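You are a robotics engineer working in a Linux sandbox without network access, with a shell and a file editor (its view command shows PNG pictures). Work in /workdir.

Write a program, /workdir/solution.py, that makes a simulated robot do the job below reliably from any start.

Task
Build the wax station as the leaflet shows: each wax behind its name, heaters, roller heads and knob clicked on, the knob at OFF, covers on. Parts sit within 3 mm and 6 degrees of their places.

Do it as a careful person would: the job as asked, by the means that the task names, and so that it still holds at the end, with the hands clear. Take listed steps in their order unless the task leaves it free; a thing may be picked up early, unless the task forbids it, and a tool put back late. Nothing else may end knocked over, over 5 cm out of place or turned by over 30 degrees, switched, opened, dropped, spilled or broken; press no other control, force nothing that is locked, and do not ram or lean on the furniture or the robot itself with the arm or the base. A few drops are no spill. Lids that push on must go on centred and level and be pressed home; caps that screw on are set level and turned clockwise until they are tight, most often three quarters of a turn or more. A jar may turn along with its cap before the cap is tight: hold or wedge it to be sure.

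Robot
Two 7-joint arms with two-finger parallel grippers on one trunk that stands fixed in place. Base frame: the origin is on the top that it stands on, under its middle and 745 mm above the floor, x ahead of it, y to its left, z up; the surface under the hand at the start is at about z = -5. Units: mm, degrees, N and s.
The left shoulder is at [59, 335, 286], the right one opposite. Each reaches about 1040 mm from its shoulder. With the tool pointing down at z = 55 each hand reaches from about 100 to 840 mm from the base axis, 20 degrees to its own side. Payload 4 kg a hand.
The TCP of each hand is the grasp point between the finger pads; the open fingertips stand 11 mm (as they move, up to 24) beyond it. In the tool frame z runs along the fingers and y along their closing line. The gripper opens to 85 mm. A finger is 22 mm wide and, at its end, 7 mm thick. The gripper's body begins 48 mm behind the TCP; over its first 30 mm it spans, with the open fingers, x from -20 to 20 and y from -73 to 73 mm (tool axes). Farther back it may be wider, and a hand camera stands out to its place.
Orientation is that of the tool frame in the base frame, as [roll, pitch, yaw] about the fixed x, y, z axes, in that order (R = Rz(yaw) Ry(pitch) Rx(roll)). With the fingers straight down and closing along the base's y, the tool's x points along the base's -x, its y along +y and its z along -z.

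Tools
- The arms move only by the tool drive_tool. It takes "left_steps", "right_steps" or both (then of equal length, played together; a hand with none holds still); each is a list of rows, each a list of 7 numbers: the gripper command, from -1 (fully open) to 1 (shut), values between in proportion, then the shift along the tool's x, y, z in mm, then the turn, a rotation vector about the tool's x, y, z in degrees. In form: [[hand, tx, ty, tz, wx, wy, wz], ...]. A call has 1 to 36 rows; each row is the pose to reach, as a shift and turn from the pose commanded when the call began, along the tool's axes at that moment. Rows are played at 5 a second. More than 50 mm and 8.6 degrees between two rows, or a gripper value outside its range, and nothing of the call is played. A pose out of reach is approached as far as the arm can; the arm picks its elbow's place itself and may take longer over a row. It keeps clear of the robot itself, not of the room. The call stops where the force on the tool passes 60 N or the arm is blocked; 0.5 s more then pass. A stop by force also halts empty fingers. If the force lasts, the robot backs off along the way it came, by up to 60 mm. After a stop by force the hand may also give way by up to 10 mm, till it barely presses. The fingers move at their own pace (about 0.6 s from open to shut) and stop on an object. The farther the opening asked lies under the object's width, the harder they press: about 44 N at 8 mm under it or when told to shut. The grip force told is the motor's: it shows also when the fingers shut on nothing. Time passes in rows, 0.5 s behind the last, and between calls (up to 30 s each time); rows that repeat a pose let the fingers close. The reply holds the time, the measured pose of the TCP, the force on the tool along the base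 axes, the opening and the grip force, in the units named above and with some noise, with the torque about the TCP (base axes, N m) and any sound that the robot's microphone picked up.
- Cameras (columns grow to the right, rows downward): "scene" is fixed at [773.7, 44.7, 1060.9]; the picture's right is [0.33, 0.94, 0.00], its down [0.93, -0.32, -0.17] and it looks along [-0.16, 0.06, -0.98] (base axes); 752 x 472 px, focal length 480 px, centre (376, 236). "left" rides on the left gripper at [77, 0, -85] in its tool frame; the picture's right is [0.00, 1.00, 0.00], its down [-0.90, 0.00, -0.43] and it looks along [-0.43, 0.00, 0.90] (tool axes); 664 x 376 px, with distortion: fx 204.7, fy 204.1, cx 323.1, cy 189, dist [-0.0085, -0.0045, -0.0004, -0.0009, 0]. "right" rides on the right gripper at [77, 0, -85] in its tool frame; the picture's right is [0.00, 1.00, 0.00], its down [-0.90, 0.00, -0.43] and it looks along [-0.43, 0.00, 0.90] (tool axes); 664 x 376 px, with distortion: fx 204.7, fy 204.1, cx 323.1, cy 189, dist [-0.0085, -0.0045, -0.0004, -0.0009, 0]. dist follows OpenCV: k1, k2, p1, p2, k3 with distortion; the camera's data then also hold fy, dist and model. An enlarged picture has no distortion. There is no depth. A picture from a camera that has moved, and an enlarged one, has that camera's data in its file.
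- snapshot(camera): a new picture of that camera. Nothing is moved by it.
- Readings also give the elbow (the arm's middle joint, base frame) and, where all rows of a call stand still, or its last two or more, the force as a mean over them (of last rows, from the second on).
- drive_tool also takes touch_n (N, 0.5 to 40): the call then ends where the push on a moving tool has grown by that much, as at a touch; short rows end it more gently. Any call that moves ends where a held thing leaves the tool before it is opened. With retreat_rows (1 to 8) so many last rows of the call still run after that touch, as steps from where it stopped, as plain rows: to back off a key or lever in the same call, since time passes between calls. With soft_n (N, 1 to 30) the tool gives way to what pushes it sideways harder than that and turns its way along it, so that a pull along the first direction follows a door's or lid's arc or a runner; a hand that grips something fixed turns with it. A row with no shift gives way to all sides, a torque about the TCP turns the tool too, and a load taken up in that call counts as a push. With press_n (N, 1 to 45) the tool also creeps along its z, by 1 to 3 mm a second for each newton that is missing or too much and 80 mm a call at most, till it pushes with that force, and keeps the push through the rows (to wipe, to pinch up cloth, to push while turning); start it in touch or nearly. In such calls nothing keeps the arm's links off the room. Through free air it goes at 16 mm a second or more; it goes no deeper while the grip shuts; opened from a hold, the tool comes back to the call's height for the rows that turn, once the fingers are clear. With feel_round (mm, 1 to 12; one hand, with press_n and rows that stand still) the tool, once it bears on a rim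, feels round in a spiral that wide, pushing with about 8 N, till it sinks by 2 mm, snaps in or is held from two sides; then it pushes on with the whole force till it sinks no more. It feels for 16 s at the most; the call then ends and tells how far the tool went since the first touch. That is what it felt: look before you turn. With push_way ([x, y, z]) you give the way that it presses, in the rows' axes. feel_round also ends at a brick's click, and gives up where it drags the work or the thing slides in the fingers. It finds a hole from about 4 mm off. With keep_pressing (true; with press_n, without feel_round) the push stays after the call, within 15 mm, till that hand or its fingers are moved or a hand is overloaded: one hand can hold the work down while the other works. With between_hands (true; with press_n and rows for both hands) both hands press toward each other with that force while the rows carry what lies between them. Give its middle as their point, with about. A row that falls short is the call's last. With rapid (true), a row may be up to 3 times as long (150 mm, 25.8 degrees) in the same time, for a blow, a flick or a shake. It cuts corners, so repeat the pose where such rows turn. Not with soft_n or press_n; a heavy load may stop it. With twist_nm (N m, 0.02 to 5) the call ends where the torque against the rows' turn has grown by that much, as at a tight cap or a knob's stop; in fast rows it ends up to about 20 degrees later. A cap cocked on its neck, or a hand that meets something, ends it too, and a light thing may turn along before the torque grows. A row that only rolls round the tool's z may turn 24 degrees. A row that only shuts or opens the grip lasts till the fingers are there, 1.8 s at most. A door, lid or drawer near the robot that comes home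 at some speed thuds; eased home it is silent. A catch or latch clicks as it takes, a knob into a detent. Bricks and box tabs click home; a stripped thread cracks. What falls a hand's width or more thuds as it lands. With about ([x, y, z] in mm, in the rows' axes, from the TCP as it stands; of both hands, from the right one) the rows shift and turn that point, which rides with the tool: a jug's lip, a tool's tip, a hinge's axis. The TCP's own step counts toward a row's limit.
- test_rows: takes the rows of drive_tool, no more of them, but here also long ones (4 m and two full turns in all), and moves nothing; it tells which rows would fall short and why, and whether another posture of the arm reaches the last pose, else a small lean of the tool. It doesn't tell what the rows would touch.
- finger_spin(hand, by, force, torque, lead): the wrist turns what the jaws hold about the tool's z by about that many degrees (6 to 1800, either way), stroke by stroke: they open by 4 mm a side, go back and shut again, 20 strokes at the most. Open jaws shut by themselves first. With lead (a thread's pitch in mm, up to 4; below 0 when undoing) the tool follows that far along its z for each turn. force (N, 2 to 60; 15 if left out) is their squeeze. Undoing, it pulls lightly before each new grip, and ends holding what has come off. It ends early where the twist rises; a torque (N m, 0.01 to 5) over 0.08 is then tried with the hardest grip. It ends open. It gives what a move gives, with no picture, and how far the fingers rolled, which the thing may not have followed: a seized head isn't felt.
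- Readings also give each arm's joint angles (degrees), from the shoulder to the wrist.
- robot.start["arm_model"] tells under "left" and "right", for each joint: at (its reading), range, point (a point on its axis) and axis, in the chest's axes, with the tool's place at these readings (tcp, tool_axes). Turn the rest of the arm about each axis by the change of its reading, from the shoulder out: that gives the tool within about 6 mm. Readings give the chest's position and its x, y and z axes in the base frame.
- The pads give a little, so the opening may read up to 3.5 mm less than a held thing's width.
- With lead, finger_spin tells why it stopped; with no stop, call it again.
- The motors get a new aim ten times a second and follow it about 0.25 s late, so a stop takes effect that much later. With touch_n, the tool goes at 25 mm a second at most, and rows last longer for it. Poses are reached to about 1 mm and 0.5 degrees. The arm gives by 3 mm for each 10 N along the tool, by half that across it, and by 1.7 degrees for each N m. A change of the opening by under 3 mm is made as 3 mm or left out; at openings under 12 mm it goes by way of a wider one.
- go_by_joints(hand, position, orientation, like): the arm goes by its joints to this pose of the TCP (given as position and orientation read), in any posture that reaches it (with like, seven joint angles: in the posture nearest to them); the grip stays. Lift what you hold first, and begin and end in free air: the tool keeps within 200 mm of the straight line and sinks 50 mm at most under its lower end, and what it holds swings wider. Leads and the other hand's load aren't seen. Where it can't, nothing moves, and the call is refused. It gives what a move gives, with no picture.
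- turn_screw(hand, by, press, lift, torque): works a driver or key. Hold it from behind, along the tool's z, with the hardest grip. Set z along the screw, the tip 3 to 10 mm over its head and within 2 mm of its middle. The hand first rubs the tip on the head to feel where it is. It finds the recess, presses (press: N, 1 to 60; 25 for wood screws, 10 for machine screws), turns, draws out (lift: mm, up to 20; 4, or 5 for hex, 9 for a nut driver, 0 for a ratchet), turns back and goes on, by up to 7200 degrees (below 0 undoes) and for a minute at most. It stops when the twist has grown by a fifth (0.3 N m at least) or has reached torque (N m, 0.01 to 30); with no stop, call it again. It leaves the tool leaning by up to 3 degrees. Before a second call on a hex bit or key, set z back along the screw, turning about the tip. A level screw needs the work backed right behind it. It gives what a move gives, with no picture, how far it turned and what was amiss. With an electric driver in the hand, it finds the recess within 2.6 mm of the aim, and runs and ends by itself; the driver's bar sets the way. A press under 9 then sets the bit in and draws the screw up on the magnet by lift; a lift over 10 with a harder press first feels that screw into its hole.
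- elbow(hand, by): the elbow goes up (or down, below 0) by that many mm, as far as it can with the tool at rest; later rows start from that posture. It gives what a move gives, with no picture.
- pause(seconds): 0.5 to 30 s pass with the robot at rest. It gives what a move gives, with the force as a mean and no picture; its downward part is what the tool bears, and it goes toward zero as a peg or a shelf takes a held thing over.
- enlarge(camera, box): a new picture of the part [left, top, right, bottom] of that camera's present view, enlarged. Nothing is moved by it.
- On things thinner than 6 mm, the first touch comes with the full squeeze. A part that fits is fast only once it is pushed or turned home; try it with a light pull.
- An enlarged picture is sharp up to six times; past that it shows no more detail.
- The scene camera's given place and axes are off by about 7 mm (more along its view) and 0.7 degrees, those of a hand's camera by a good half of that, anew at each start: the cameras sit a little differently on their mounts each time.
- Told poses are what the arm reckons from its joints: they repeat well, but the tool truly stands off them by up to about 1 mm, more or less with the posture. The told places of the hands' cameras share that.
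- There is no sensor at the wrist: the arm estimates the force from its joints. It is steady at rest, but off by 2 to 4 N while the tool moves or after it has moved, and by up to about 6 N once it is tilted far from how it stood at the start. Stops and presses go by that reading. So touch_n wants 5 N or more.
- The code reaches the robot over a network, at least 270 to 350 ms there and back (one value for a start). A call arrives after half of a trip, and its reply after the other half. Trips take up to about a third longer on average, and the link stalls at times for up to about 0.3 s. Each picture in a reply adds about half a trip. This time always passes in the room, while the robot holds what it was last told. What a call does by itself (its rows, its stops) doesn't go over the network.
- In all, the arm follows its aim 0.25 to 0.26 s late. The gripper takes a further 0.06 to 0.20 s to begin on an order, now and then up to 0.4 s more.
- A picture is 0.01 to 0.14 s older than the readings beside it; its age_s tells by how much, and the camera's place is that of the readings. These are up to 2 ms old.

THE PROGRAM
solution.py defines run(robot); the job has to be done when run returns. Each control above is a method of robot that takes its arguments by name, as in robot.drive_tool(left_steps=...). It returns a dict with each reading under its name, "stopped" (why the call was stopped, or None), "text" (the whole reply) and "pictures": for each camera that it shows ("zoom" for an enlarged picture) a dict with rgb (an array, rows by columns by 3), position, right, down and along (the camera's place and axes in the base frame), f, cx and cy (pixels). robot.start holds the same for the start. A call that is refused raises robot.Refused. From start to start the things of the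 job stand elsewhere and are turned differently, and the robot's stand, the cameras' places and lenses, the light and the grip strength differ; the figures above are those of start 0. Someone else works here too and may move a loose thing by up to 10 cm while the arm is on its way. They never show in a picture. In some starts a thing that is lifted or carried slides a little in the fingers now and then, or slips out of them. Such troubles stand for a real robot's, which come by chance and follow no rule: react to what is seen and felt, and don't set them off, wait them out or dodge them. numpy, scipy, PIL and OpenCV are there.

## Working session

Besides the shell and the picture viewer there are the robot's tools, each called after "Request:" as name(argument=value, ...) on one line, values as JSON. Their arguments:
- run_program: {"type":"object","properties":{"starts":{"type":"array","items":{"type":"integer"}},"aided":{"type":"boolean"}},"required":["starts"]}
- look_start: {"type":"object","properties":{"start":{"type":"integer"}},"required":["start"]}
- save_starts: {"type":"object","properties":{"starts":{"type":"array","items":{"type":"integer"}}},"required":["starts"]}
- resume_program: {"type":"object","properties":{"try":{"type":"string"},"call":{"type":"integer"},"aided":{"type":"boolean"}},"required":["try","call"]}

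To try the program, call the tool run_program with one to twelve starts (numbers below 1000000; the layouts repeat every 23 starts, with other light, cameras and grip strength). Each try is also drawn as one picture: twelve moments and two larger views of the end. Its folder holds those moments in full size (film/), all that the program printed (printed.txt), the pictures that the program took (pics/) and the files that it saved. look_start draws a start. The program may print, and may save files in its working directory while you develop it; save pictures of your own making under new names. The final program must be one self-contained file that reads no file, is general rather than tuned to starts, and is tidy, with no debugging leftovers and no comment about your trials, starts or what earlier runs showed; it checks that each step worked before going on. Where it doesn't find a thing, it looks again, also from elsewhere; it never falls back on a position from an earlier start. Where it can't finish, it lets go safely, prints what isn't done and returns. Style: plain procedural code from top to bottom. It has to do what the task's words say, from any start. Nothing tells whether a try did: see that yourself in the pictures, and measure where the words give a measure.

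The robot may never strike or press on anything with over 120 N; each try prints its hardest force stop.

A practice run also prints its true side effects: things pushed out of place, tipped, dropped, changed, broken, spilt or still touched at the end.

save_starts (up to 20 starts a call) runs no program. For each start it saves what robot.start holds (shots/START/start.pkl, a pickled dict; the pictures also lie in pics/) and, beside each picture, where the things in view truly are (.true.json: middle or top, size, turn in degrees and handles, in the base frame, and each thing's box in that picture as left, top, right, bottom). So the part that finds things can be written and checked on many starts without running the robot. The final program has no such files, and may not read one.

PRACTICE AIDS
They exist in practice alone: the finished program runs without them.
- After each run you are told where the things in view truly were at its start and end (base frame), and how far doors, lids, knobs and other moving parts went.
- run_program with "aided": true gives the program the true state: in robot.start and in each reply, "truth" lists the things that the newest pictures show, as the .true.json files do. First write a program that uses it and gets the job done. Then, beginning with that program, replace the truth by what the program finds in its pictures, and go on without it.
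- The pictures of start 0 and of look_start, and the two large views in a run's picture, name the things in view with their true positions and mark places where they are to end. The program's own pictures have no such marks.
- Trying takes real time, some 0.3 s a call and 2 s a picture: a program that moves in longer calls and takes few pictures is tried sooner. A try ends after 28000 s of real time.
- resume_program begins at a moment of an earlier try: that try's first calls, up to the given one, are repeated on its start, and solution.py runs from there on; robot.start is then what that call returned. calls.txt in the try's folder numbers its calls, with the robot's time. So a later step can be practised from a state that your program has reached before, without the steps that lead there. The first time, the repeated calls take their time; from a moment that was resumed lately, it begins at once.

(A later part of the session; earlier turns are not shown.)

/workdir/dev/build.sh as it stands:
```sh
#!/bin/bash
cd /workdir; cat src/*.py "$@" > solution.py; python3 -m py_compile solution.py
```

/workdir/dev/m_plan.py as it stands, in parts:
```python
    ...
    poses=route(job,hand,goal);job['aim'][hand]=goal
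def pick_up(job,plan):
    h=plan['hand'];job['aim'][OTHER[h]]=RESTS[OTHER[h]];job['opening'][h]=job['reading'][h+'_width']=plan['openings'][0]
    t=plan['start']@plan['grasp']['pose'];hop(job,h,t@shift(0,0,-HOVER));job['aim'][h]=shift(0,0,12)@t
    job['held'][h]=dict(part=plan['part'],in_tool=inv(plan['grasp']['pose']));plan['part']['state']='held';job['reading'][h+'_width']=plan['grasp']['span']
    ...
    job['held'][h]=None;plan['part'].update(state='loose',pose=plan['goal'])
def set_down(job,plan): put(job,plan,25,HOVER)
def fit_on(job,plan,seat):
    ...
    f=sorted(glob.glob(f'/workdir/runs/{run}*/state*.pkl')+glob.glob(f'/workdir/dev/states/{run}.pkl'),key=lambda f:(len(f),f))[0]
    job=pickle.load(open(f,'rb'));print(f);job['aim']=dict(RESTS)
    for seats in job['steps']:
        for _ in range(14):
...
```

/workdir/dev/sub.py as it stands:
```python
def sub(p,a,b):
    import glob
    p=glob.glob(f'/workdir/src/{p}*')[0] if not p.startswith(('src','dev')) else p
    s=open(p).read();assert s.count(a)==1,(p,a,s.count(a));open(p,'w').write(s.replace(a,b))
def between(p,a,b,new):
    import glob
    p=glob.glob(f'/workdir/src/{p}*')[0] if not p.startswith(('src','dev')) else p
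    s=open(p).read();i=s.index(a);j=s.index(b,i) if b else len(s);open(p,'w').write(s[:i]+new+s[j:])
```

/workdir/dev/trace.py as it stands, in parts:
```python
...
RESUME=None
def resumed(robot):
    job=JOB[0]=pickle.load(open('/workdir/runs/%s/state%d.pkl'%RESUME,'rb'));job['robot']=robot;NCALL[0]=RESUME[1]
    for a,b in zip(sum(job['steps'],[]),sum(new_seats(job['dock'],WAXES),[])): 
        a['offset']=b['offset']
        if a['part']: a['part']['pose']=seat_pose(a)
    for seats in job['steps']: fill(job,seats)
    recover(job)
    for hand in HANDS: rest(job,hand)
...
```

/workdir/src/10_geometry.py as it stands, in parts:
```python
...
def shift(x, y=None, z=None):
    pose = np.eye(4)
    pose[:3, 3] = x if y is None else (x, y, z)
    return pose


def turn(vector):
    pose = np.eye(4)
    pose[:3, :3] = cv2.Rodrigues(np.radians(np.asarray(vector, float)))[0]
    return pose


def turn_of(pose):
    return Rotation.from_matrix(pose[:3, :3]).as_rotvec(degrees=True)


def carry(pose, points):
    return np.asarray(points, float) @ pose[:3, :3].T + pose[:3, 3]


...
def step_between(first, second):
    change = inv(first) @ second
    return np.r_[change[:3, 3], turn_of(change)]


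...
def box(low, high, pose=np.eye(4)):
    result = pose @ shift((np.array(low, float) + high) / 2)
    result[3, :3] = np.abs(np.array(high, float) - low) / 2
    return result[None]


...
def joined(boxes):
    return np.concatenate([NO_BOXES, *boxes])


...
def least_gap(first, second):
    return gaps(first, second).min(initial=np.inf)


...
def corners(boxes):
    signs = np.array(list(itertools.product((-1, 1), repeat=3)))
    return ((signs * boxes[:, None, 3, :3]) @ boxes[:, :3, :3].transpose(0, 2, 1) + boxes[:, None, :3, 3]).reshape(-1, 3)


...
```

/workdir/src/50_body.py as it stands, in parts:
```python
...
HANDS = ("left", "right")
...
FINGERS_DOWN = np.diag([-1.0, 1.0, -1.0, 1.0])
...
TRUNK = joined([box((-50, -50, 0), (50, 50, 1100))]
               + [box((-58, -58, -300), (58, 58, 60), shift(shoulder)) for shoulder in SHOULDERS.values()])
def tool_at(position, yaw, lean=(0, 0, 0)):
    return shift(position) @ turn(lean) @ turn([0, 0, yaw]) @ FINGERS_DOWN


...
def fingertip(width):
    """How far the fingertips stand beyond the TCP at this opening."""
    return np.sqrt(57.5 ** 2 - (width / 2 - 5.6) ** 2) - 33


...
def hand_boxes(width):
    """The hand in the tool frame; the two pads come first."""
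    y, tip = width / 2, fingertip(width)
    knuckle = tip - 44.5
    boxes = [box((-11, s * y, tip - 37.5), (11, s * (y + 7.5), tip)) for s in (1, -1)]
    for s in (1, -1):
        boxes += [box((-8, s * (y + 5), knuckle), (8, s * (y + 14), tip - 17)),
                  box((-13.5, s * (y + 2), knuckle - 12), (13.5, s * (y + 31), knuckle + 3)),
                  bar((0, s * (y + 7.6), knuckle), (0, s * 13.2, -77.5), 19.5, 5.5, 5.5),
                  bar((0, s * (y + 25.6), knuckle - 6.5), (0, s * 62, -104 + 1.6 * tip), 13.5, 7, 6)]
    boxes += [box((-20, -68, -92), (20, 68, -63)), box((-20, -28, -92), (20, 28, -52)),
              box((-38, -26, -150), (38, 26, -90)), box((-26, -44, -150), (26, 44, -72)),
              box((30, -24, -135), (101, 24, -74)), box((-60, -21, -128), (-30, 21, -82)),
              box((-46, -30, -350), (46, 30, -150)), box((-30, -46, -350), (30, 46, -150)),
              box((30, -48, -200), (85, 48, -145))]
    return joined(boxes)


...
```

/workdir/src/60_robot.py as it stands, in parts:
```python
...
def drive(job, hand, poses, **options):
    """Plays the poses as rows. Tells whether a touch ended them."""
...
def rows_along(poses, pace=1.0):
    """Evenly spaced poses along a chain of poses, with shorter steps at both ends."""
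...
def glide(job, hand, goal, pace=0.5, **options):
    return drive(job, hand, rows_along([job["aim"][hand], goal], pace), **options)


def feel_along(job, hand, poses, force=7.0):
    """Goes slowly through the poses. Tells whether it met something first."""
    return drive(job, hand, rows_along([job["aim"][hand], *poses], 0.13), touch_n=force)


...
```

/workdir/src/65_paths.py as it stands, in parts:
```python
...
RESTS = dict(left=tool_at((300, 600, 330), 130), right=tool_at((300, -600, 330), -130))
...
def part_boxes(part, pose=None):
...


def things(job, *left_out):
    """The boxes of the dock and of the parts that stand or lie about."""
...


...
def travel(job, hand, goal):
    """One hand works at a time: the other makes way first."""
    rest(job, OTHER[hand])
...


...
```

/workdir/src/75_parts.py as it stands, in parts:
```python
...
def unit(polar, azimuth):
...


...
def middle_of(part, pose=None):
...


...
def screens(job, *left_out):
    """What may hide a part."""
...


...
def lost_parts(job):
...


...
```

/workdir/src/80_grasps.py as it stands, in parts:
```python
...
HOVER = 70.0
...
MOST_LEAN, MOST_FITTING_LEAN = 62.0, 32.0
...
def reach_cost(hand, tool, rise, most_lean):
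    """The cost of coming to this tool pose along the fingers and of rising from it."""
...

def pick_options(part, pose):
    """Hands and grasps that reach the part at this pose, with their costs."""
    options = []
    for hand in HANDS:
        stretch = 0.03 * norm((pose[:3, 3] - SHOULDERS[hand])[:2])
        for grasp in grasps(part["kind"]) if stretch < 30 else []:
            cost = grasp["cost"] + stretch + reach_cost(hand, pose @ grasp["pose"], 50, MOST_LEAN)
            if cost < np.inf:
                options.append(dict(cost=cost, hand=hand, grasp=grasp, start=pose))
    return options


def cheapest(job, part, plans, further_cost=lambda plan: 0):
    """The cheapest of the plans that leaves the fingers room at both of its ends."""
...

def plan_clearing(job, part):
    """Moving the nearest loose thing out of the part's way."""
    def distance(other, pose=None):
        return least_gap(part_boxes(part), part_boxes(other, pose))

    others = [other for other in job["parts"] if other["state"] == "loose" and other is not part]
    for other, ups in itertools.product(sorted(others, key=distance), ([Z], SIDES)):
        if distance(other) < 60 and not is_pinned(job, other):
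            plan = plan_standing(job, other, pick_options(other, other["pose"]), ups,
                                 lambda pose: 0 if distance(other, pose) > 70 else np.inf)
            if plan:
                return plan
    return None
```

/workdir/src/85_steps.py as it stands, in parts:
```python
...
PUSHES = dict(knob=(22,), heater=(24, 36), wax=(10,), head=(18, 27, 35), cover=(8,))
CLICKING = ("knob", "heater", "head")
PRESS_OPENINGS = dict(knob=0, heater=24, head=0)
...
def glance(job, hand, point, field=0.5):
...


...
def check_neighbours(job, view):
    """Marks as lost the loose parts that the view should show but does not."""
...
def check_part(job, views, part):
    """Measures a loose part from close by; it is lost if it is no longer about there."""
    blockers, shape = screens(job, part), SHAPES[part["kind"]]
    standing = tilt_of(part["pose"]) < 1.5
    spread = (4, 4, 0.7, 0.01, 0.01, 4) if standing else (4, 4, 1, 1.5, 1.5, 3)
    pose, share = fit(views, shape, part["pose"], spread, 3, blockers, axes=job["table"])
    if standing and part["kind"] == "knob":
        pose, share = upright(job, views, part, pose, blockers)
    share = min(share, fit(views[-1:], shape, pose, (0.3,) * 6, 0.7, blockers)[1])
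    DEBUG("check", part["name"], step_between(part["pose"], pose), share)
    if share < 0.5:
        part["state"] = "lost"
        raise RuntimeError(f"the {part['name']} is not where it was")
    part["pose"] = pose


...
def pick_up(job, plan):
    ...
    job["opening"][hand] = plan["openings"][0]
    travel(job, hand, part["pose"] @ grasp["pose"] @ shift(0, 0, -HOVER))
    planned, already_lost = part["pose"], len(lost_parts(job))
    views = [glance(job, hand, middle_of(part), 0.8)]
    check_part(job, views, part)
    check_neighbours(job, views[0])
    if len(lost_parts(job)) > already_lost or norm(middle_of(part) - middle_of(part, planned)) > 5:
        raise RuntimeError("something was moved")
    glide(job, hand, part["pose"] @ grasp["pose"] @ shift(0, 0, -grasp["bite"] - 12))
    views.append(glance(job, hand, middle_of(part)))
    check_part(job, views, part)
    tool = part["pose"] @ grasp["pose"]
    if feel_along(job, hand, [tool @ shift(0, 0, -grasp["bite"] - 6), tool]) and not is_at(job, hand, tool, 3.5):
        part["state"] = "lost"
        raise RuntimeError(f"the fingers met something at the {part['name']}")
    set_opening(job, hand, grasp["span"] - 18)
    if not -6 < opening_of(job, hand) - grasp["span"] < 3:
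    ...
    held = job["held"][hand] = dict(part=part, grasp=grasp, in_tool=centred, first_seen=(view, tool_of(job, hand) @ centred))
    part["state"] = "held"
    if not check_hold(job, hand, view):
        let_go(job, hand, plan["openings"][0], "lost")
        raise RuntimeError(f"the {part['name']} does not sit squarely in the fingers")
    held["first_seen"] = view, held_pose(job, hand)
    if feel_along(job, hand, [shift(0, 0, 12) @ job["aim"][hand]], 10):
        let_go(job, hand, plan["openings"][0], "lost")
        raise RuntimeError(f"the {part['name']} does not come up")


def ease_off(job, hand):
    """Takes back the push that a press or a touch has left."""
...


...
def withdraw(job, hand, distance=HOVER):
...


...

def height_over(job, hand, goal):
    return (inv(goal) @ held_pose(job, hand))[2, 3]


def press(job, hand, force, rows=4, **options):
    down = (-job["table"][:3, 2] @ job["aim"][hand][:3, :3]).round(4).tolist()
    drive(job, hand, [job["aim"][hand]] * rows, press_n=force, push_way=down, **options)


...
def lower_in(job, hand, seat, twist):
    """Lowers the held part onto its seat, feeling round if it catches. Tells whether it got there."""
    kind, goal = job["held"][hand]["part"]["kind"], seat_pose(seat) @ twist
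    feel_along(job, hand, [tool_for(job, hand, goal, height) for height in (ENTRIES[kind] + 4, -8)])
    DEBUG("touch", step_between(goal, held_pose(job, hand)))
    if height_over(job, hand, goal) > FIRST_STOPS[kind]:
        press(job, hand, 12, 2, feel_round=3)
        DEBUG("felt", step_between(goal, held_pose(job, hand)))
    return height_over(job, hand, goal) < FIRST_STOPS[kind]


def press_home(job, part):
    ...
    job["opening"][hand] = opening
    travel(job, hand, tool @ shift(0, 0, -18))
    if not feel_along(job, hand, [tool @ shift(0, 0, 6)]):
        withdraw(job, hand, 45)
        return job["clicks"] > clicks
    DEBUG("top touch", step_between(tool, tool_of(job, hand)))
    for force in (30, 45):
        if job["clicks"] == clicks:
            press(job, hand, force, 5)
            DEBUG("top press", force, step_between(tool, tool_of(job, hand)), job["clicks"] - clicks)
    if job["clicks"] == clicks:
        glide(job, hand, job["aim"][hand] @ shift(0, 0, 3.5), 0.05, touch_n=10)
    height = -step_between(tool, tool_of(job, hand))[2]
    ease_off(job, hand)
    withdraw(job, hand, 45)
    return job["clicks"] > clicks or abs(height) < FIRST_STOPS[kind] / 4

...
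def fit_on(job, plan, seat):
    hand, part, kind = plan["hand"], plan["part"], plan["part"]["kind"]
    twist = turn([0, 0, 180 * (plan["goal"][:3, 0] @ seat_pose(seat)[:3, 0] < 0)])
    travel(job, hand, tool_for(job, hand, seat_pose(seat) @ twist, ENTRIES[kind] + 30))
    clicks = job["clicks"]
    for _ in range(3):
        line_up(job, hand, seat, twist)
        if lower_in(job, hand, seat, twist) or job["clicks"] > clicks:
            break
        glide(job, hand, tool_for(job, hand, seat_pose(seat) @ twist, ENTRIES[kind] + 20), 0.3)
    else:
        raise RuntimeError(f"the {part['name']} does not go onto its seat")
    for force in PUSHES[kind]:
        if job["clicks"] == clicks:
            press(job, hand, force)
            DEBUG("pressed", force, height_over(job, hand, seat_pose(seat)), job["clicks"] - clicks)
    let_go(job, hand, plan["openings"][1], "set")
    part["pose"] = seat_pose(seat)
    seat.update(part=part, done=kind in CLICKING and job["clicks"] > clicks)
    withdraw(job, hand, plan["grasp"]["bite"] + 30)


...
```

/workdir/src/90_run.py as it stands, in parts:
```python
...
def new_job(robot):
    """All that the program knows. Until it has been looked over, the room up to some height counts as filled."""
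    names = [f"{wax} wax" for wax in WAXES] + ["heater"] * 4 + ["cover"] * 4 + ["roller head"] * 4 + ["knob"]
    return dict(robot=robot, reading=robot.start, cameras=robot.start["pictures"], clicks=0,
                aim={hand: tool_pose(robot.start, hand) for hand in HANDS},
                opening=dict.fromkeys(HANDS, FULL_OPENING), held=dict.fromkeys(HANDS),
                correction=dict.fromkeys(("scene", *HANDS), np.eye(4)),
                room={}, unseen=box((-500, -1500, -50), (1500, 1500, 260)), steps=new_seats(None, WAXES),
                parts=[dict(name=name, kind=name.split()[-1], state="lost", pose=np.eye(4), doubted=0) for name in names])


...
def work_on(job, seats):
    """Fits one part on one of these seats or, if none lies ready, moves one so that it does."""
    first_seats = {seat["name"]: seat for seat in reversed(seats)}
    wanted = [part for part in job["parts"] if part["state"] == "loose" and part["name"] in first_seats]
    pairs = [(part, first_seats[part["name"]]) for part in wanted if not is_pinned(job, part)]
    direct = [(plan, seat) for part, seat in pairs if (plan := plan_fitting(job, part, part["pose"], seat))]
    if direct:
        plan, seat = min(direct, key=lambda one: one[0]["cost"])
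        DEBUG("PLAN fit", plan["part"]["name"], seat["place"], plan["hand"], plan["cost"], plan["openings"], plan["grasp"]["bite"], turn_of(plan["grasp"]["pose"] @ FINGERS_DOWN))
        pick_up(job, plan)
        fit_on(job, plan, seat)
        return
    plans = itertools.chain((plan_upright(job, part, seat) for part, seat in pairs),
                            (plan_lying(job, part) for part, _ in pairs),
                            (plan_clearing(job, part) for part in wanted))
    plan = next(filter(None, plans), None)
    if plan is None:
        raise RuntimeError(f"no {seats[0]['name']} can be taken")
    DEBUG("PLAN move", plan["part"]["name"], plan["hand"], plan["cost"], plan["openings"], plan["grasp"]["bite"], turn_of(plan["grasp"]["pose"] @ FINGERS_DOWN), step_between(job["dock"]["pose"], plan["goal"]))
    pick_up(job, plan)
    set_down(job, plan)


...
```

View /workdir/pics/a.png

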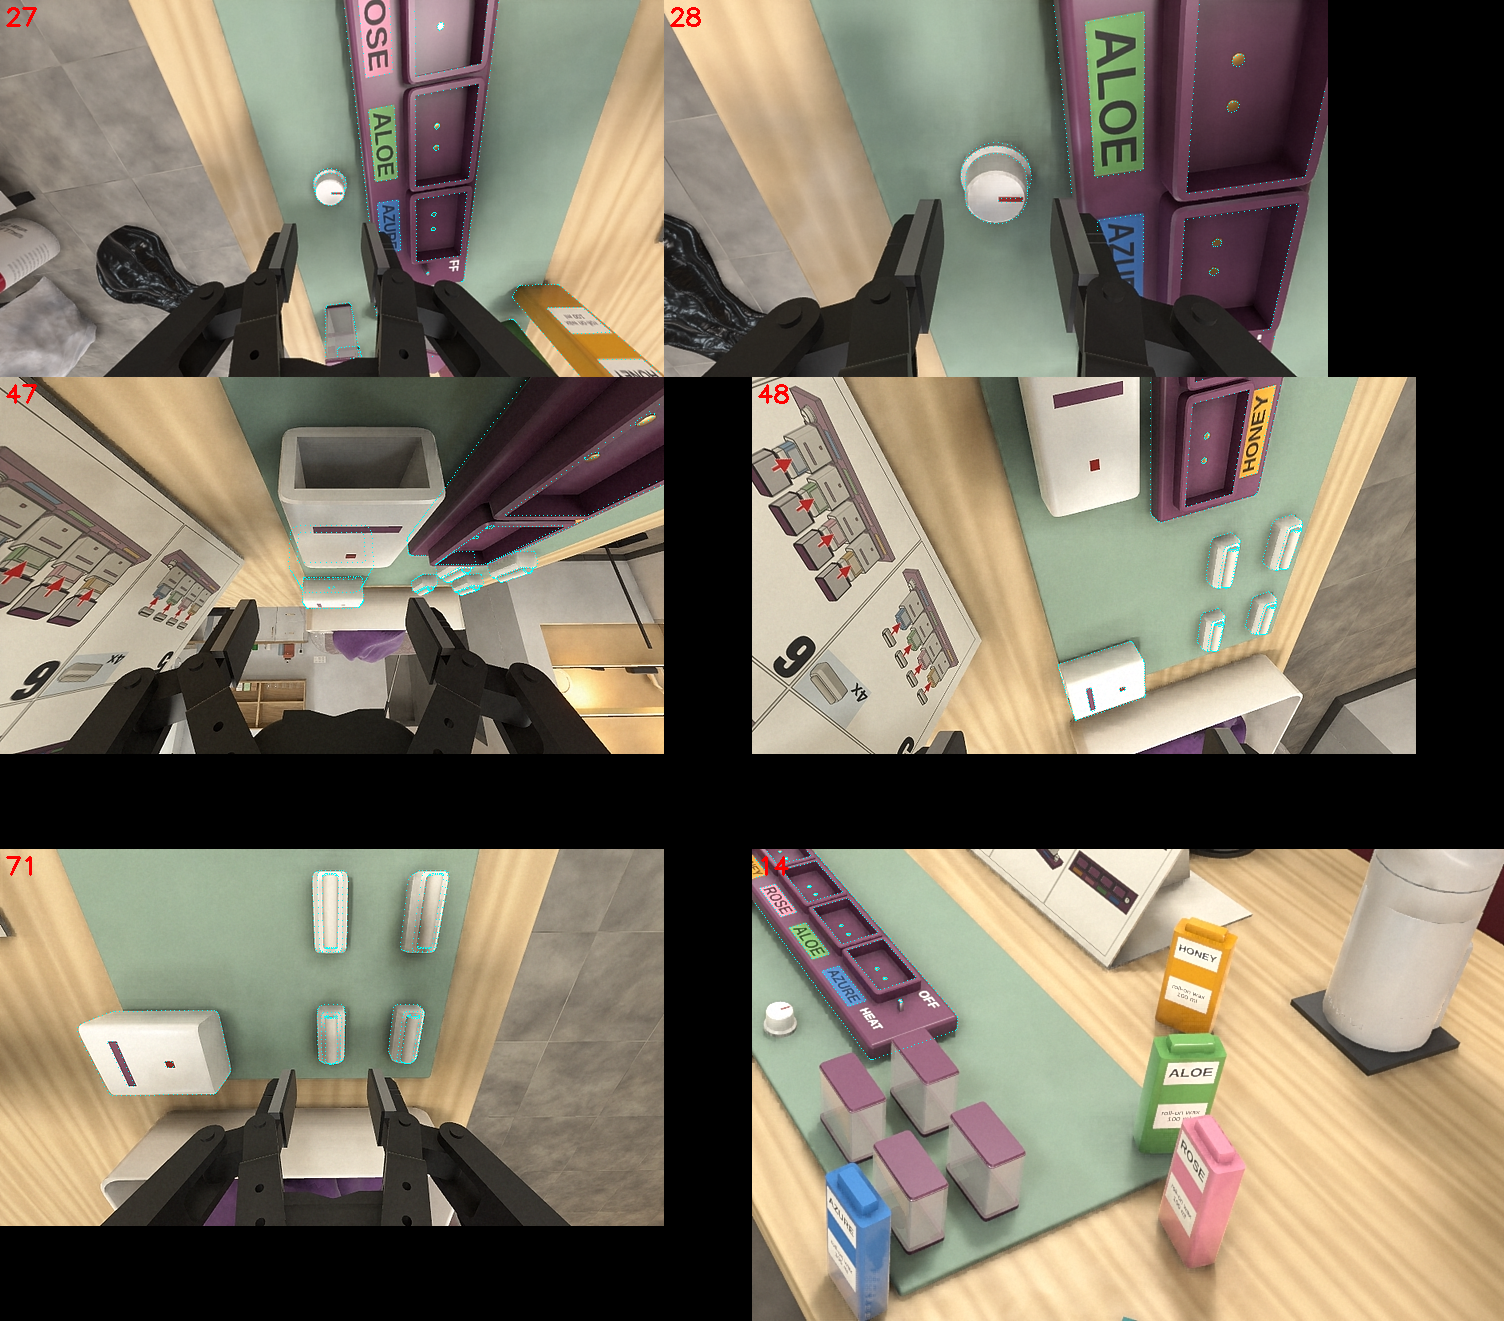

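```bash
cd /workdir && cat > /tmp/e.py <<'E'
exec(open('dev/sub.py').read())
sub('50','box((-8, s * (y + 5), knuckle), (8, s * (y + 14), tip - 17))','box((-9, s * (y + 5), knuckle), (9, s * (y + 14), tip - 3))')
sub('80','''def pick_options(part, pose):
    """Hands and grasps that reach the part at this pose, with their costs."""
''','''def mishap_cost(part, tool):
    """A grasp that is much like one that went wrong costs more."""
    return 60 * sum(norm((tool - tried)[:3, 3]) < 20 and norm((tool - tried)[:3, :3]) < 0.6 for tried in part["tried"])


def pick_options(part, pose):
    """Hands and grasps that reach the part at this pose, with their costs."""
''')
sub('80','''                options.append(dict(cost=cost, hand=hand, grasp=grasp, start=pose))''','''                options.append(dict(cost=cost + mishap_cost(part, pose @ grasp["pose"]), hand=hand, grasp=grasp, start=pose))''')
sub('80','def plan_clearing(','''def plan_dragging(job, part):
    """Drawing a low part out of a tight corner, with the fingertips pressed on its top."""
    heights = corners(part_boxes(part))[:, 2]
    others = joined([things(job, part), *job["room"].values(), TRUNK])
    walls = screens(job, part)

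    def gap(move, boxes):
        return least_gap(part_boxes(part, shift(move + 3 * Z) @ part["pose"]), boxes)

    moves = [unit(90, way) * length for way in range(0, 360, 15) for length in (30, 50, 75)]
    moves = [move for move in moves if gap(move, walls) > gap(0 * Z, walls) + 10
             and min(gap(move * share, others) for share in (0.25, 0.5, 0.75, 1)) > min(gap(0 * Z, others), 2) - 1
             and carry(inv(job["table"]), middle_of(part) + move)[1] > -130]
    if not moves or np.ptp(heights) > 55:
        return None
    move = max(moves, key=lambda one: gap(one, walls))
    plans = []
    for hand, yaw, pitch in itertools.product(HANDS, range(0, 360, 15), (0, -15, 15, -30, 30)):
        tool = tool_at((*middle_of(part)[:2], heights.max()), yaw) @ turn(pitch * Y) @ shift(-11 * np.sign(-pitch), 0, -fingertip(0))
        cost = sum(reach_cost(hand, pose, 40, MOST_LEAN) for pose in (tool, shift(move) @ tool)) + mishap_cost(part, tool)
        plans.append(dict(cost=cost, hand=hand, grasp=dict(pose=inv(part["pose"]) @ tool, span=0),
                          start=part["pose"], goal=shift(move) @ part["pose"]))
    return cheapest(job, part, plans)


def plan_clearing(''')
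sub('85','''def height_over(''','''def drag(job, plan):
    hand, part = plan["hand"], plan["part"]
    job["opening"][hand] = 0
    come_over(job, plan)
    tool = part["pose"] @ plan["grasp"]["pose"]
    glide(job, hand, shift(12 * Z) @ tool)
    part["state"] = "lost"
    if feel_along(job, hand, [shift(-15 * Z) @ tool], 6):
        move = shift((plan["goal"] - plan["start"])[:3, 3])
        press(job, hand, DRAG_N, rows_along([job["aim"][hand], move @ job["aim"][hand]], 0.15))
        ease_off(job, hand)
    withdraw(job, hand)


def height_over(''')
sub('85','''def press(job, hand, force, rows=4, **options):
    down = (-job["table"][:3, 2] @ job["aim"][hand][:3, :3]).round(4).tolist()
    drive(job, hand, [job["aim"][hand]] * rows, press_n=force, push_way=down, **options)''','''def press(job, hand, force, poses=None, **options):
    """Presses straight down, on the spot or through the poses."""
    down = (-job["table"][:3, 2] @ job["aim"][hand][:3, :3]).round(4).tolist()
    drive(job, hand, poses or [job["aim"][hand]] * 4, press_n=force, push_way=down, **options)''')
sub('85','press(job, hand, 12, 2, feel_round=3)','press(job, hand, 12, feel_round=3)')
sub('85','press(job, hand, force, 5)','press(job, hand, force)')
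between('85','def pick_up(','    glide(job, hand, part["pose"] @ grasp["pose"] @ shift(0, 0, -grasp["bite"] - 12))','''def come_over(job, plan):
    """Takes the hand to where its approach begins, and checks there that all is as planned."""
    hand, part, tool = plan["hand"], plan["part"], plan["start"] @ plan["grasp"]["pose"]
    part["tried"].append(tool)
    travel(job, hand, tool @ shift(0, 0, -HOVER))
    already_lost = len(lost_parts(job))
    view = glance(job, hand, middle_of(part), 0.8)
    check_part(job, [view], part)
    check_neighbours(job, view)
    if len(lost_parts(job)) > already_lost or norm(middle_of(part) - middle_of(part, plan["start"])) > 5:
        raise RuntimeError("something was moved")
    return view


def pick_up(job, plan):
    hand, part, grasp = plan["hand"], plan["part"], plan["grasp"]
    job["opening"][hand] = plan["openings"][0]
    views = [come_over(job, plan)]
''')
sub('85','''    if share < 0.5:
        part["state"] = "lost"''','''    if share < (0.62 if part["kind"] == "heater" else 0.5):
        part["state"] = "lost"''')
sub('85','CLICKING = ','DRAG_N = 10\nCLICKING = ')
sub('90','pose=np.eye(4), doubted=0)','pose=np.eye(4), doubted=0, tried=[])')
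sub('90','''                            (plan_clearing(''','''                            (plan_dragging(job, part) for part, _ in pairs),
                            (plan_clearing(''')
sub('90','''plan["openings"], plan["grasp"]["bite"], turn_of(plan["grasp"]["pose"] @ FINGERS_DOWN), step_between(job["dock"]["pose"], plan["goal"]))
    pick_up(job, plan)
    set_down(job, plan)''','''plan["openings"], plan["grasp"].get("bite"), turn_of(plan["grasp"]["pose"] @ FINGERS_DOWN), step_between(job["dock"]["pose"], plan["goal"]))
    if plan["grasp"]["span"] == 0:
        drag(job, plan)
    else:
        pick_up(job, plan)
        set_down(job, plan)''')
sub('dev/trace.py',"    for a,b in zip(sum(job['steps']","    for p in job['parts']: p.setdefault('tried',[])\n    for a,b in zip(sum(job['steps']")
sub('dev/m_plan.py',"job['aim']=dict(RESTS)","job['aim']=dict(RESTS)\n    for p in job['parts']: p['tried']=[]")
sub('dev/m_plan.py',"def set_down(","def drag(job,plan): plan['part']['pose']=plan['goal']\ndef set_down(")
E
python3 /tmp/e.py; python3 dev/m_plan.py 017_start21 017_start20 2>&1 | grep -E "move|knob|!!|pkl|Error|line"; cat > dev/x_opt.py <<'E'
MAXT=3;RESUME=('017_start21',263)
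_fill=fill
def fill(job,seats):
    if seats[0]['name']=='heater': _fill(job,seats)
E
dev/build.sh dev/trace.py dev/x_opt.py
```

```text
/workdir/runs/017_start21/state96.pkl
  PLAN fit knob off left 24.4 [50, 50] 14 [0, 0, 0] 0.3s
  PLAN move heater left 44.8 [84, 84] 30 [-69, -69, -69] [-224, 100, -1, 69, 69, 69] 0.6s
  PLAN move heater right 112.9 [84, 84] 30 [-35, 35, 85] [-82, 100, -20, 0, 0, -60] 0.8s
  PLAN move heater left 13.5 [20, 20] None [-38, 124, 118] [-299, 61, 0, 0, -127, -127] 0.3s
  PLAN move heater left 120.0 [84, 84] 30 [-47, 47, 81] [-307, 50, -20, 0, 0, -120] 0.3s
/workdir/runs/017_start20/state79.pkl
  PLAN move knob right 28.4 [50, 50] 14 [0, 0, 90] [143, 100, -20, 0, 0, 0] 2.0s
  PLAN fit knob off right 21.9 [50, 50] 14 [0, 0, 0] 0.3s
  PLAN move heater right 116.8 [84, 84] 30 [-47, 47, 81] [-332, 50, -20, 0, 0, -120] 0.2s
```

```bash
cd /workdir && cat > /tmp/e.py <<'E'
exec(open('dev/sub.py').read())
sub('80','-11 * np.sign(-pitch)','11 * np.sign(pitch)')
sub('85','''        raise RuntimeError("something was moved")''','''        part["tried"].pop()
        raise RuntimeError("something was moved")''')
sub('85','''        raise RuntimeError(f"the {part['name']} does not come up")
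''','''        raise RuntimeError(f"the {part['name']} does not come up")
    part["tried"].clear()
''')
E
python3 /tmp/e.py; dev/build.sh dev/trace.py dev/x_opt.py
```

```text
(no output)
```

Request:
resume_program(try="017_start21", call=263)

```text
start 21: the program ran to its end; ended at 1076 s after 256 calls; force stops 2, the hardest at 60 N; side effects: none; picture: runs/018_start21/film.png
truly, at the start (base frame, mm): honey wax cartridge middle [224.0, 270.0, 50.0], turned -55.0 degrees; roller cover middle [560.0, 295.0, 33.0], turned 96.0 degrees; rose wax cartridge middle [362.0, 471.0, 50.0], turned 82.0 degrees; roller cover middle [550.0, 387.0, 33.0], turned 96.0 degrees; aloe wax cartridge middle [327.0, 392.0, 58.0], turned 162.0 degrees; roller cover middle [495.0, 289.0, 33.0], turned 96.0 degrees; azure wax cartridge middle [605.0, 426.0, 50.0], turned 99.0 degrees; roller cover middle [485.0, 380.0, 33.0], turned 96.0 degrees; cartridge heater middle [477.0, -206.0, 44.0], turned 96.0 degrees; roller head middle [611.0, -192.0, 13.0], turned 96.0 degrees; cartridge heater middle [487.0, -298.0, 44.0], turned 96.0 degrees; roller head middle [621.0, -283.0, 13.0], turned 96.0 degrees; cartridge heater middle [398.0, -195.0, 21.0], turned -34.0 degrees; roller head middle [546.0, -199.0, 13.0], turned 96.0 degrees; cartridge heater middle [419.0, -315.0, 21.0], turned -84.0 degrees; roller head middle [556.0, -290.0, 13.0], turned 96.0 degrees
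truly, at the end (base frame, mm): honey wax cartridge middle [224.0, 270.0, 50.0], turned -55.0 degrees; roller cover middle [560.0, 296.0, 33.0], turned 96.0 degrees; rose wax cartridge middle [362.0, 471.0, 50.0], turned 82.0 degrees; roller cover middle [550.0, 387.0, 33.0], turned 96.0 degrees; aloe wax cartridge middle [328.0, 392.0, 58.0], turned 162.0 degrees; roller cover middle [495.0, 289.0, 33.0], turned 96.0 degrees; azure wax cartridge middle [605.0, 426.0, 50.0], turned 99.0 degrees; roller cover middle [486.0, 380.0, 33.0], turned 96.0 degrees; cartridge heater middle [479.0, 61.0, 64.0], turned 96.0 degrees; roller head middle [611.0, -192.0, 13.0], turned 96.0 degrees; cartridge heater middle [471.0, 137.0, 64.0], turned 96.0 degrees; roller head middle [621.0, -283.0, 13.0], turned 96.0 degrees; cartridge heater middle [487.0, -15.0, 64.0], turned 96.0 degrees; roller head middle [547.0, -198.0, 13.0], turned 96.0 degrees; cartridge heater middle [495.0, -90.0, 64.0], turned 96.0 degrees; roller head middle [556.0, -290.0, 13.0], turned 96.0 degrees
Trying again, as stopped in row 1 (left hand): the force on the tool passed its limit at 60 N (the readings are from after the stop); the commanded pose is now the measured one.
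Trying again, as the left hand finds no free way.
```

```bash
cd /workdir && grep -v -E " dock " runs/018_start21/debug.txt | awk '$NF>0.5 || /PLAN|!!/' | cut -c1-170 | head -50; grep -n -B3 -A3 -E "press_n': 10|limit" runs/018_start21/mycalls.txt | cut -c1-250 | head -60
```

```text
c263 v-1 t520 r621 PLAN move heater left 13.5 [20, 20] None [-37.9 123.9 118.1] [-298.9 61.0 0.4 -0.4 -126.9 -127.1]
c270 v0 t541 r642 check heater [0.3 0.0 0.9 0.7 -0.2 -1.1] 1.0
c291 v5 t582 r709 heater 1 [418.7 -314.3 20.3] 90.1 1.19 0.99
c291 v5 t582 r710 PLAN move heater left 13.5 [20, 20] None [-8.5 -104.5 -110.2] [-299.9 61.1 -0.9 -0.4 127.1 126.8]
c296 v6 t601 r733 check heater [-0.3 -0.0 0.7 -0.5 -0.1 0.0] 1.0
c317 v11 t643 r799 heater 1 [418.6 -314.3 20.2] 90.07 1.19 0.99
c317 v11 t643 r799 PLAN move heater left 13.5 [20, 20] None [-34.1 -84.3 -96.0] [-299.9 61.0 -0.9 -0.3 127.1 126.8]
c322 v12 t663 r826 check heater [-0.4 0.1 0.8 -0.3 -0.1 0.2] 1.0
c345 v17 t707 r894 heater 1 [417.5 -314.9 20.3] 90.09 1.19 0.99
c345 v17 t707 r895 PLAN move heater left 13.5 [20, 20] None [-91.0 -26.8 -2.5] [-302.0 62.3 -0.9 1.8 126.0 125.7]
c350 v18 t725 r916 check heater [0.1 0.2 1.3 -0.2 0.0 0.7] 0.98
c372 v23 t769 r984 heater 1 [417.0 -315.7 20.4] 90.06 1.19 0.99
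c372 v23 t769 r985 PLAN move heater left 13.5 [20, 20] None [-74.4 32.6 54.4] [-303.1 63.0 -0.8 2.5 125.6 125.4]
c378 v24 t790 r1008 check heater [0.0 0.0 1.2 0.1 0.1 0.4] 0.87
c383 v24 t800 r1028 !! Trying again, as stopped in row 1 (left hand): the force on the tool passed its limit at 60 N (the readings are from after the stop); the commanded
c400 v29 t835 r1078 heater 1 [417.3 -317.0 20.3] 90.08 1.19 0.99
c400 v29 t835 r1078 PLAN move heater right 13.5 [20, 20] None [-87.3 -61.0 -38.7] [-304.4 63.0 -0.9 2.2 125.7 125.4]
c402 v30 t843 r1088 check heater [-0.0 -0.1 0.2 0.1 0.1 0.8] 1.0
c418 v35 t870 r1135 heater 1 [416.9 -317.4 20.3] 90.06 1.19 0.99
c418 v35 t870 r1135 PLAN move heater right 13.5 [20, 20] None [-90.9 21.1 -1.6] [-304.9 55.2 -0.8 2.9 125.4 125.2]
c422 v36 t884 r1150 check heater [-0.1 0.2 -0.2 0.6 0.1 1.0] 1.0
c438 v41 t911 r1189 heater 1 [417.1 -316.8 20.4] 90.09 1.19 0.99
c438 v41 t911 r1190 PLAN move heater right 19.32 [20, 20] None [-64.3 -102.8 -88.4] [-304.4 55.0 -0.7 2.8 125.5 125.2]
c440 v42 t918 r1197 check heater [-0.1 -0.1 0.4 0.1 -0.1 0.3] 0.97
c455 v47 t942 r1239 heater 1 [418.0 -307.1 20.2] 90.07 1.19 0.99
c455 v47 t942 r1240 PLAN move heater right 13.5 [20, 20] None [-78.7 -82.7 -63.7] [-275.2 64.2 -0.9 2.5 125.7 125.4]
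c457 v48 t950 r1248 check heater [-0.0 -0.4 0.5 -0.0 -0.1 0.2] 1.0
c472 v53 t976 r1289 heater 1 [416.9 -306.9 20.3] 90.04 1.19 0.99
c472 v53 t976 r1289 PLAN move heater left 154.33 [70, 84] 30 [-46.7 46.7 80.9] [-307.9 49.7 -20.2 0.0 0.0 -119.8]
c475 v53 t987 r1300 !! Trying again, as the left hand finds no free way.
c475 v53 t987 r1301 PLAN move heater left 186.36 [70, 84] 30 [-46.7 -46.7 -80.9] [191.9 101.5 -20.3 0.0 -0.0 60.2]
c480 v54 t1002 r1315 check heater [-0.4 0.5 0.2 1.0 0.0 0.4] 1.0
c482 v55 t1004 r1317 check heater [0.2 0.0 0.2 -0.3 0.0 0.2] 0.98
c485 v56 t1009 r1325 hold heater [-0.2 0.0 -0.1 -0.1 -0.1 0.0] [9.3 8.5 8.2 6.5 6.5 6.5]
c494 v58 t1028 r1356 check heater [-0.3 0.2 0.7 0.0 0.0 -0.3] 0.86
c495 v58 t1030 r1358 PLAN fit heater honey left 17.44 [58, 58] 30 [0.0 -8.0 0.0]
c497 v59 t1035 r1363 check heater [0.5 -0.2 0.0 0.0 -0.0 0.2] 0.94
c499 v60 t1037 r1366 check heater [-0.0 -0.0 -0.1 0.0 -0.0 -0.0] 0.95
c502 v61 t1042 r1374 hold heater [-0.1 -0.6 -0.1 0.1 -0.1 0.0] [8.5 7.7 7.4 6.1 5.9 5.0]
c511 v63 t1058 r1409 pressed 36 -0.39 1
7-270 enlarge {'camera': 'left', 'box': [38, 27, 612, 352]} view 0
8-271 543.5 drive_tool left 5 {} [416.5, -319.4, 77.9] [-179.7, -13.9, -105.2] F [-1.1, -1.0, -1.3] w 0.0 j [54, 66, -9, 38, -2, 66, 49] 
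9-272 545.6 drive_tool left 8 {'touch_n': 6} [416.5, -319.4, 65.4] [-179.7, -13.8, -105.2] F [-1.5, -0.8, -0.6] w 0.0 j [54, 67, -9, 39, -2, 64, 49] {'stopped': "stopped in row 6 (left hand): the force on the tool changed by as much as was asked; the
10:273 547.9 drive_tool left 7 {'press_n': 10, 'push_way': [-0.2378, 0.0057, 0.9713]} [410.3, -295.2, 67.6] [-178.8, -14.6, -105.4] F [-0.4, -2.2, 11.4] w 0.0 j [53, 62, -10, 51, -2, 57, 50] 
11-274 548.9 drive_tool left 1 {} [410.6, -294.3, 68.0] [-179.1, -14.4, -105.4] F [0.0, -2.0, 7.4] w 0.0 j [53, 62, -10, 51, -2, 57, 50] 
12-275 550.9 drive_tool left 6 {} [413.0, -274.5, 127.1] [-179.6, -13.9, -105.2] F [-0.4, -0.3, -1.4] w 0.0 j [51, 56, -10, 51, -2, 63, 50] 
13-276 555.1 drive_tool left 16 {} [357.9, 162.3, 230.8] [177.0, -6.1, -77.9] F [-0.2, 0.7, -2.0] w 0.0 j [20, 9, -3, 112, -7, 58, 58] 
--
33-296 enlarge {'camera': 'left', 'box': [38, 26, 612, 351]} view 6
34-297 603.3 drive_tool left 5 {} [420.7, -317.4, 77.8] [179.5, -14.8, -59.9] F [-1.0, 0.1, -1.8] w 0.0 j [59, 61, -6, 50, 6, 54, -3] 
35-298 605.4 drive_tool left 8 {'touch_n': 6} [420.9, -317.6, 65.3] [179.5, -14.9, -59.9] F [-1.2, -0.8, -0.1] w 0.0 j [59, 62, -5, 50, 6, 53, -4] {'stopped': "stopped in row 6 (left hand): the force on the tool changed by as much as was asked; the c
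36:299 607.6 drive_tool left 7 {'press_n': 10, 'push_way': [-0.257, -0.0075, 0.9664]} [414.8, -295.5, 68.7] [179.2, -16.2, -59.8] F [0.9, -5.2, 12.4] w 0.0 j [58, 58, -6, 60, 6, 46, -3] 
37-300 608.9 drive_tool left 2 {} [413.9, -291.3, 64.9] [179.3, -15.4, -59.8] F [-1.0, -2.2, 6.5] w 0.0 j [58, 58, -6, 60, 6, 47, -3] 
38-301 610.9 drive_tool left 6 {} [404.8, -273.1, 127.2] [179.5, -14.9, -59.9] F [-0.3, -0.3, -0.8] w 0.0 j [57, 51, -6, 62, 6, 52, -3] 
39-302 614.9 drive_tool left 16 {} [354.1, 156.2, 226.7] [179.0, -7.6, -55.1] F [-0.7, -0.6, 0.1] w 0.0 j [19, 6, -8, 117, -5, 51, 31] 
--
59-322 enlarge {'camera': 'left', 'box': [38, 26, 612, 351]} view 12
60-323 665.2 drive_tool left 5 {} [422.5, -315.4, 77.5] [179.5, -14.8, -29.9] F [-1.2, 0.0, -0.3] w 0.0 j [63, 63, -3, 46, 12, 59, -39] 
61-324 667.4 drive_tool left 8 {'touch_n': 6} [422.2, -315.9, 65.5] [179.6, -14.8, -29.9] F [-1.7, 0.9, 1.4] w 0.0 j [63, 64, -3, 46, 12, 58, -39] {'stopped': "stopped in row 6 (left hand): the force on the tool changed by as much as was asked; the c
62:325 669.6 drive_tool left 7 {'press_n': 10, 'push_way': [-0.2558, -0.0059, 0.9667]} [416.1, -292.7, 69.3] [178.6, -15.8, -29.7] F [1.3, -5.4, 11.5] w 0.0 j [62, 59, -3, 57, 13, 51, -40] 
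63-326 670.6 drive_tool left 1 {} [415.6, -290.8, 69.8] [178.9, -15.5, -29.7] F [1.9, -4.4, 8.6] w 0.0 j [62, 59, -3, 57, 13, 51, -40] 
64-327 671.6 drive_tool left 1 {} [415.6, -289.9, 70.0] [179.0, -15.4, -29.7] F [1.1, -3.8, 6.2] w 0.0 j [62, 59, -3, 57, 13, 52, -40] 
65-328 673.6 drive_tool left 6 {} [398.8, -278.1, 130.3] [179.5, -14.8, -30.0] F [-0.9, 0.5, -1.1] w 0.0 j [63, 53, -3, 58, 12, 57, -40] 
--
87-350 enlarge {'camera': 'left', 'box': [35, 0, 615, 328]} view 18
88-351 727.1 drive_tool left 5 {} [415.6, -318.9, 78.8] [-179.9, 16.0, 75.0] F [-1.2, -1.5, 0.1] w 0.0 j [59, 64, 8, 42, -22, 64, -123] 
89-352 729.3 drive_tool left 8 {'touch_n': 6} [415.3, -318.5, 65.7] [-179.9, 15.9, 75.1] F [-0.6, -1.0, -0.3] w 0.0 j [59, 65, 8, 43, -22, 63, -122] {'stopped': "stopped in row 6 (left hand): the force on the tool changed by as much as was asked; the
90:353 731.5 drive_tool left 7 {'press_n': 10, 'push_way': [0.2733, 0.0011, 0.9619]} [410.1, -295.6, 69.4] [178.9, 16.9, 74.7] F [2.2, -5.3, 13.2] w 0.0 j [58, 60, 7, 54, -22, 56, -119] 
91-354 732.7 drive_tool left 2 {} [408.8, -292.3, 67.1] [179.5, 16.3, 74.8] F [1.3, -2.6, 7.2] w 0.0 j [58, 60, 7, 54, -22, 56, -119] 
92-355 734.7 drive_tool left 6 {} [412.9, -271.0, 127.1] [180.0, 15.9, 75.1] F [-0.2, -1.8, -1.7] w 0.0 j [57, 55, 8, 55, -22, 62, -120] 
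93-356 738.8 drive_tool left 16 {} [356.5, 156.4, 227.2] [172.7, 3.7, 13.1] F [-1.5, -0.2, -1.2] w 0.0 j [22, 9, -1, 113, -9, 57, -31] 
--
115-378 enlarge {'camera': 'left', 'box': [35, 0, 614, 328]} view 24
116-379 792.7 drive_tool left 5 {} [419.1, -318.0, 78.2] [-179.7, 15.4, 150.1] F [-0.8, -1.0, 0.0] w 0.0 j [64, 63, -2, 46, 12, 59, 140] 
117-380 794.8 drive_tool left 8 {'touch_n': 6} [419.7, -317.9, 65.4] [-179.7, 15.3, 150.1] F [-1.8, -0.5, 1.0] w 0.0 j [63, 64, -3, 47, 13, 57, 140] {'stopped': "stopped in row 6 (left hand): the force on the tool changed by as much as was asked; the
118:381 797.0 drive_tool left 7 {'press_n': 10, 'push_way': [0.2642, 0.0042, 0.9644]} [414.4, -294.8, 68.8] [-178.8, 16.4, 150.3] F [1.0, -5.8, 11.4] w 0.0 j [63, 59, -3, 58, 14, 50, 138] 
119-382 798.1 drive_tool left 1 {} [413.9, -292.8, 69.4] [-179.1, 16.1, 150.2] F [0.9, -4.3, 8.1] w 0.0 j [63, 59, -3, 58, 14, 51, 139] 
120:383 799.5 drive_tool left 1 {} [412.4, -288.6, 64.4] [-179.7, 15.4, 150.0] F [-1.2, -0.1, 1.1] w 0.0 j [63, 59, -3, 58, 14, 51, 139] {'stopped': 'stopped in row 1 (left hand): the force on the tool passed its limit at 60 N (the readings are from 
121-384 803.6 drive_tool left 16 {} [355.9, 155.8, 196.9] [-172.4, 1.1, -129.9] F [-1.5, 1.1, -0.7] w 0.0 j [42, 8, 14, 122, -3, 43, 103] {'stops so far': '1, the hardest at 60 N'}
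122-385 807.6 drive_tool left 16 {} [299.7, 600.5, 329.4] [-179.8, -0.1, -50.1] F [0.2, -1.2, -1.9] w 0.0 j [0, 10, 59, 96, -9, 79, 110] {'stops so far': '1, the hardest at 60 N'}
123-386 810.0 go_by_joints left 0 {'position': [299.92500000000007, 600.1250000000001, 329.84999999999997], 'orientation': [-179.95001546615805, -0.02503161597178507, -50.02496725574273], 'like': [-24.639940262051446, 8.462338902655622, 28.6000000000
--
139-402 enlarge {'camera': 'right', 'box': [40, 5, 601, 322]} view 30
140-403 845.1 drive_tool right 5 {} [413.3, -318.9, 77.8] [179.5, 15.3, 29.8] F [-1.1, -1.5, 0.6] w 0.0 j [-2, 36, -13, 109, 17, 52, 8] {'stops so far': '1, the hardest at 60 N'}
141-404 847.2 drive_tool right 8 {'touch_n': 6} [413.5, -318.5, 65.4] [179.5, 15.2, 29.9] F [-1.1, -2.5, -0.1] w 0.0 j [-1, 37, -12, 109, 17, 50, 8] {'stopped': "stopped in row 6 (right hand): the force on the tool changed by as much as was asked; th
142:405 849.4 drive_tool right 7 {'press_n': 10, 'push_way': [0.2613, -0.0083, 0.9652]} [409.2, -290.8, 69.1] [178.4, 14.7, 29.7] F [0.2, -5.3, 15.8] w 0.0 j [3, 36, -12, 110, 17, 50, 3] {'stops so far': '1, the hardest at 60 N'}
143-406 850.7 drive_tool right 2 {} [405.0, -289.7, 67.0] [179.1, 15.2, 30.0] F [-0.7, -2.7, 1.4] w 0.0 j [3, 37, -12, 110, 16, 50, 4] {'stops so far': '1, the hardest at 60 N'}
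144-407 852.7 drive_tool right 6 {} [421.6, -279.5, 135.3] [179.1, 15.1, 30.0] F [-1.0, -1.5, -0.6] w 0.0 j [2, 31, -14, 103, 14, 62, 6] {'stops so far': '1, the hardest at 60 N'}
145-408 856.0 drive_tool right 8 {} [384.4, -245.8, 217.1] [162.2, 19.5, 59.0] F [-0.2, -1.3, 1.4] w 84.8 j [20, 18, -20, 111, 32, 68, 6] {'stops so far': '1, the hardest at 60 N'}
--
159-422 enlarge {'camera': 'right', 'box': [43, 33, 600, 348]} view 36
160-423 886.0 drive_tool right 5 {} [415.2, -312.4, 77.4] [179.5, -14.0, 105.3] F [-2.2, -1.9, -0.1] w 0.0 j [-13, 31, -6, 118, -17, 37, 127] {'stops so far': '1, the hardest at 60 N'}
161-424 888.0 drive_tool right 8 {'touch_n': 6} [415.5, -312.3, 65.1] [179.5, -14.0, 105.3] F [-2.4, -3.4, 1.5] w 0.0 j [-13, 33, -6, 119, -17, 35, 127] {'stopped': "stopped in row 6 (right hand): the force on the tool changed by as much as was asked
162:425 889.8 drive_tool right 7 {'press_n': 10, 'push_way': [-0.2422, -0.0093, 0.9702]} [416.4, -300.4, 65.1] [179.9, -13.4, 105.1] F [-1.0, -0.7, -0.8] w 0.0 j [-11, 33, -6, 119, -16, 35, 125] {'stopped': 'stopped in row 5 (right hand): the force o
163-426 891.8 drive_tool right 6 {} [420.4, -316.6, 133.9] [179.8, -13.4, 105.1] F [0.2, -1.1, 1.6] w 0.0 j [-13, 24, -5, 114, -14, 48, 123] {'stops so far': '2, the hardest at 60 N'}
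164-427 895.5 drive_tool right 11 {} [383.2, -246.6, 217.6] [161.4, 19.2, 58.5] F [1.0, -2.0, 0.6] w 84.8 j [69, 18, 41, 114, 16, 60, 24] {'stops so far': '2, the hardest at 60 N'}
165-428 897.9 go_by_joints right 0 {'position': [383.8062695810028, -246.1418716386821, 217.0182280865281], 'orientation': [161.80716115437374, 19.57348315419236, 58.77382815006162], 'like': [45.234478243919725, 16.924291857840608, 10.899999999999999
--
177-440 enlarge {'camera': 'right', 'box': [40, 4, 601, 322]} view 42
178-441 920.0 drive_tool right 5 {} [412.4, -314.2, 77.2] [179.9, 15.0, -30.1] F [-2.2, -2.6, -0.4] w 0.0 j [-6, 35, -4, 110, -6, 49, -23] {'stops so far': '2, the hardest at 60 N'}
```

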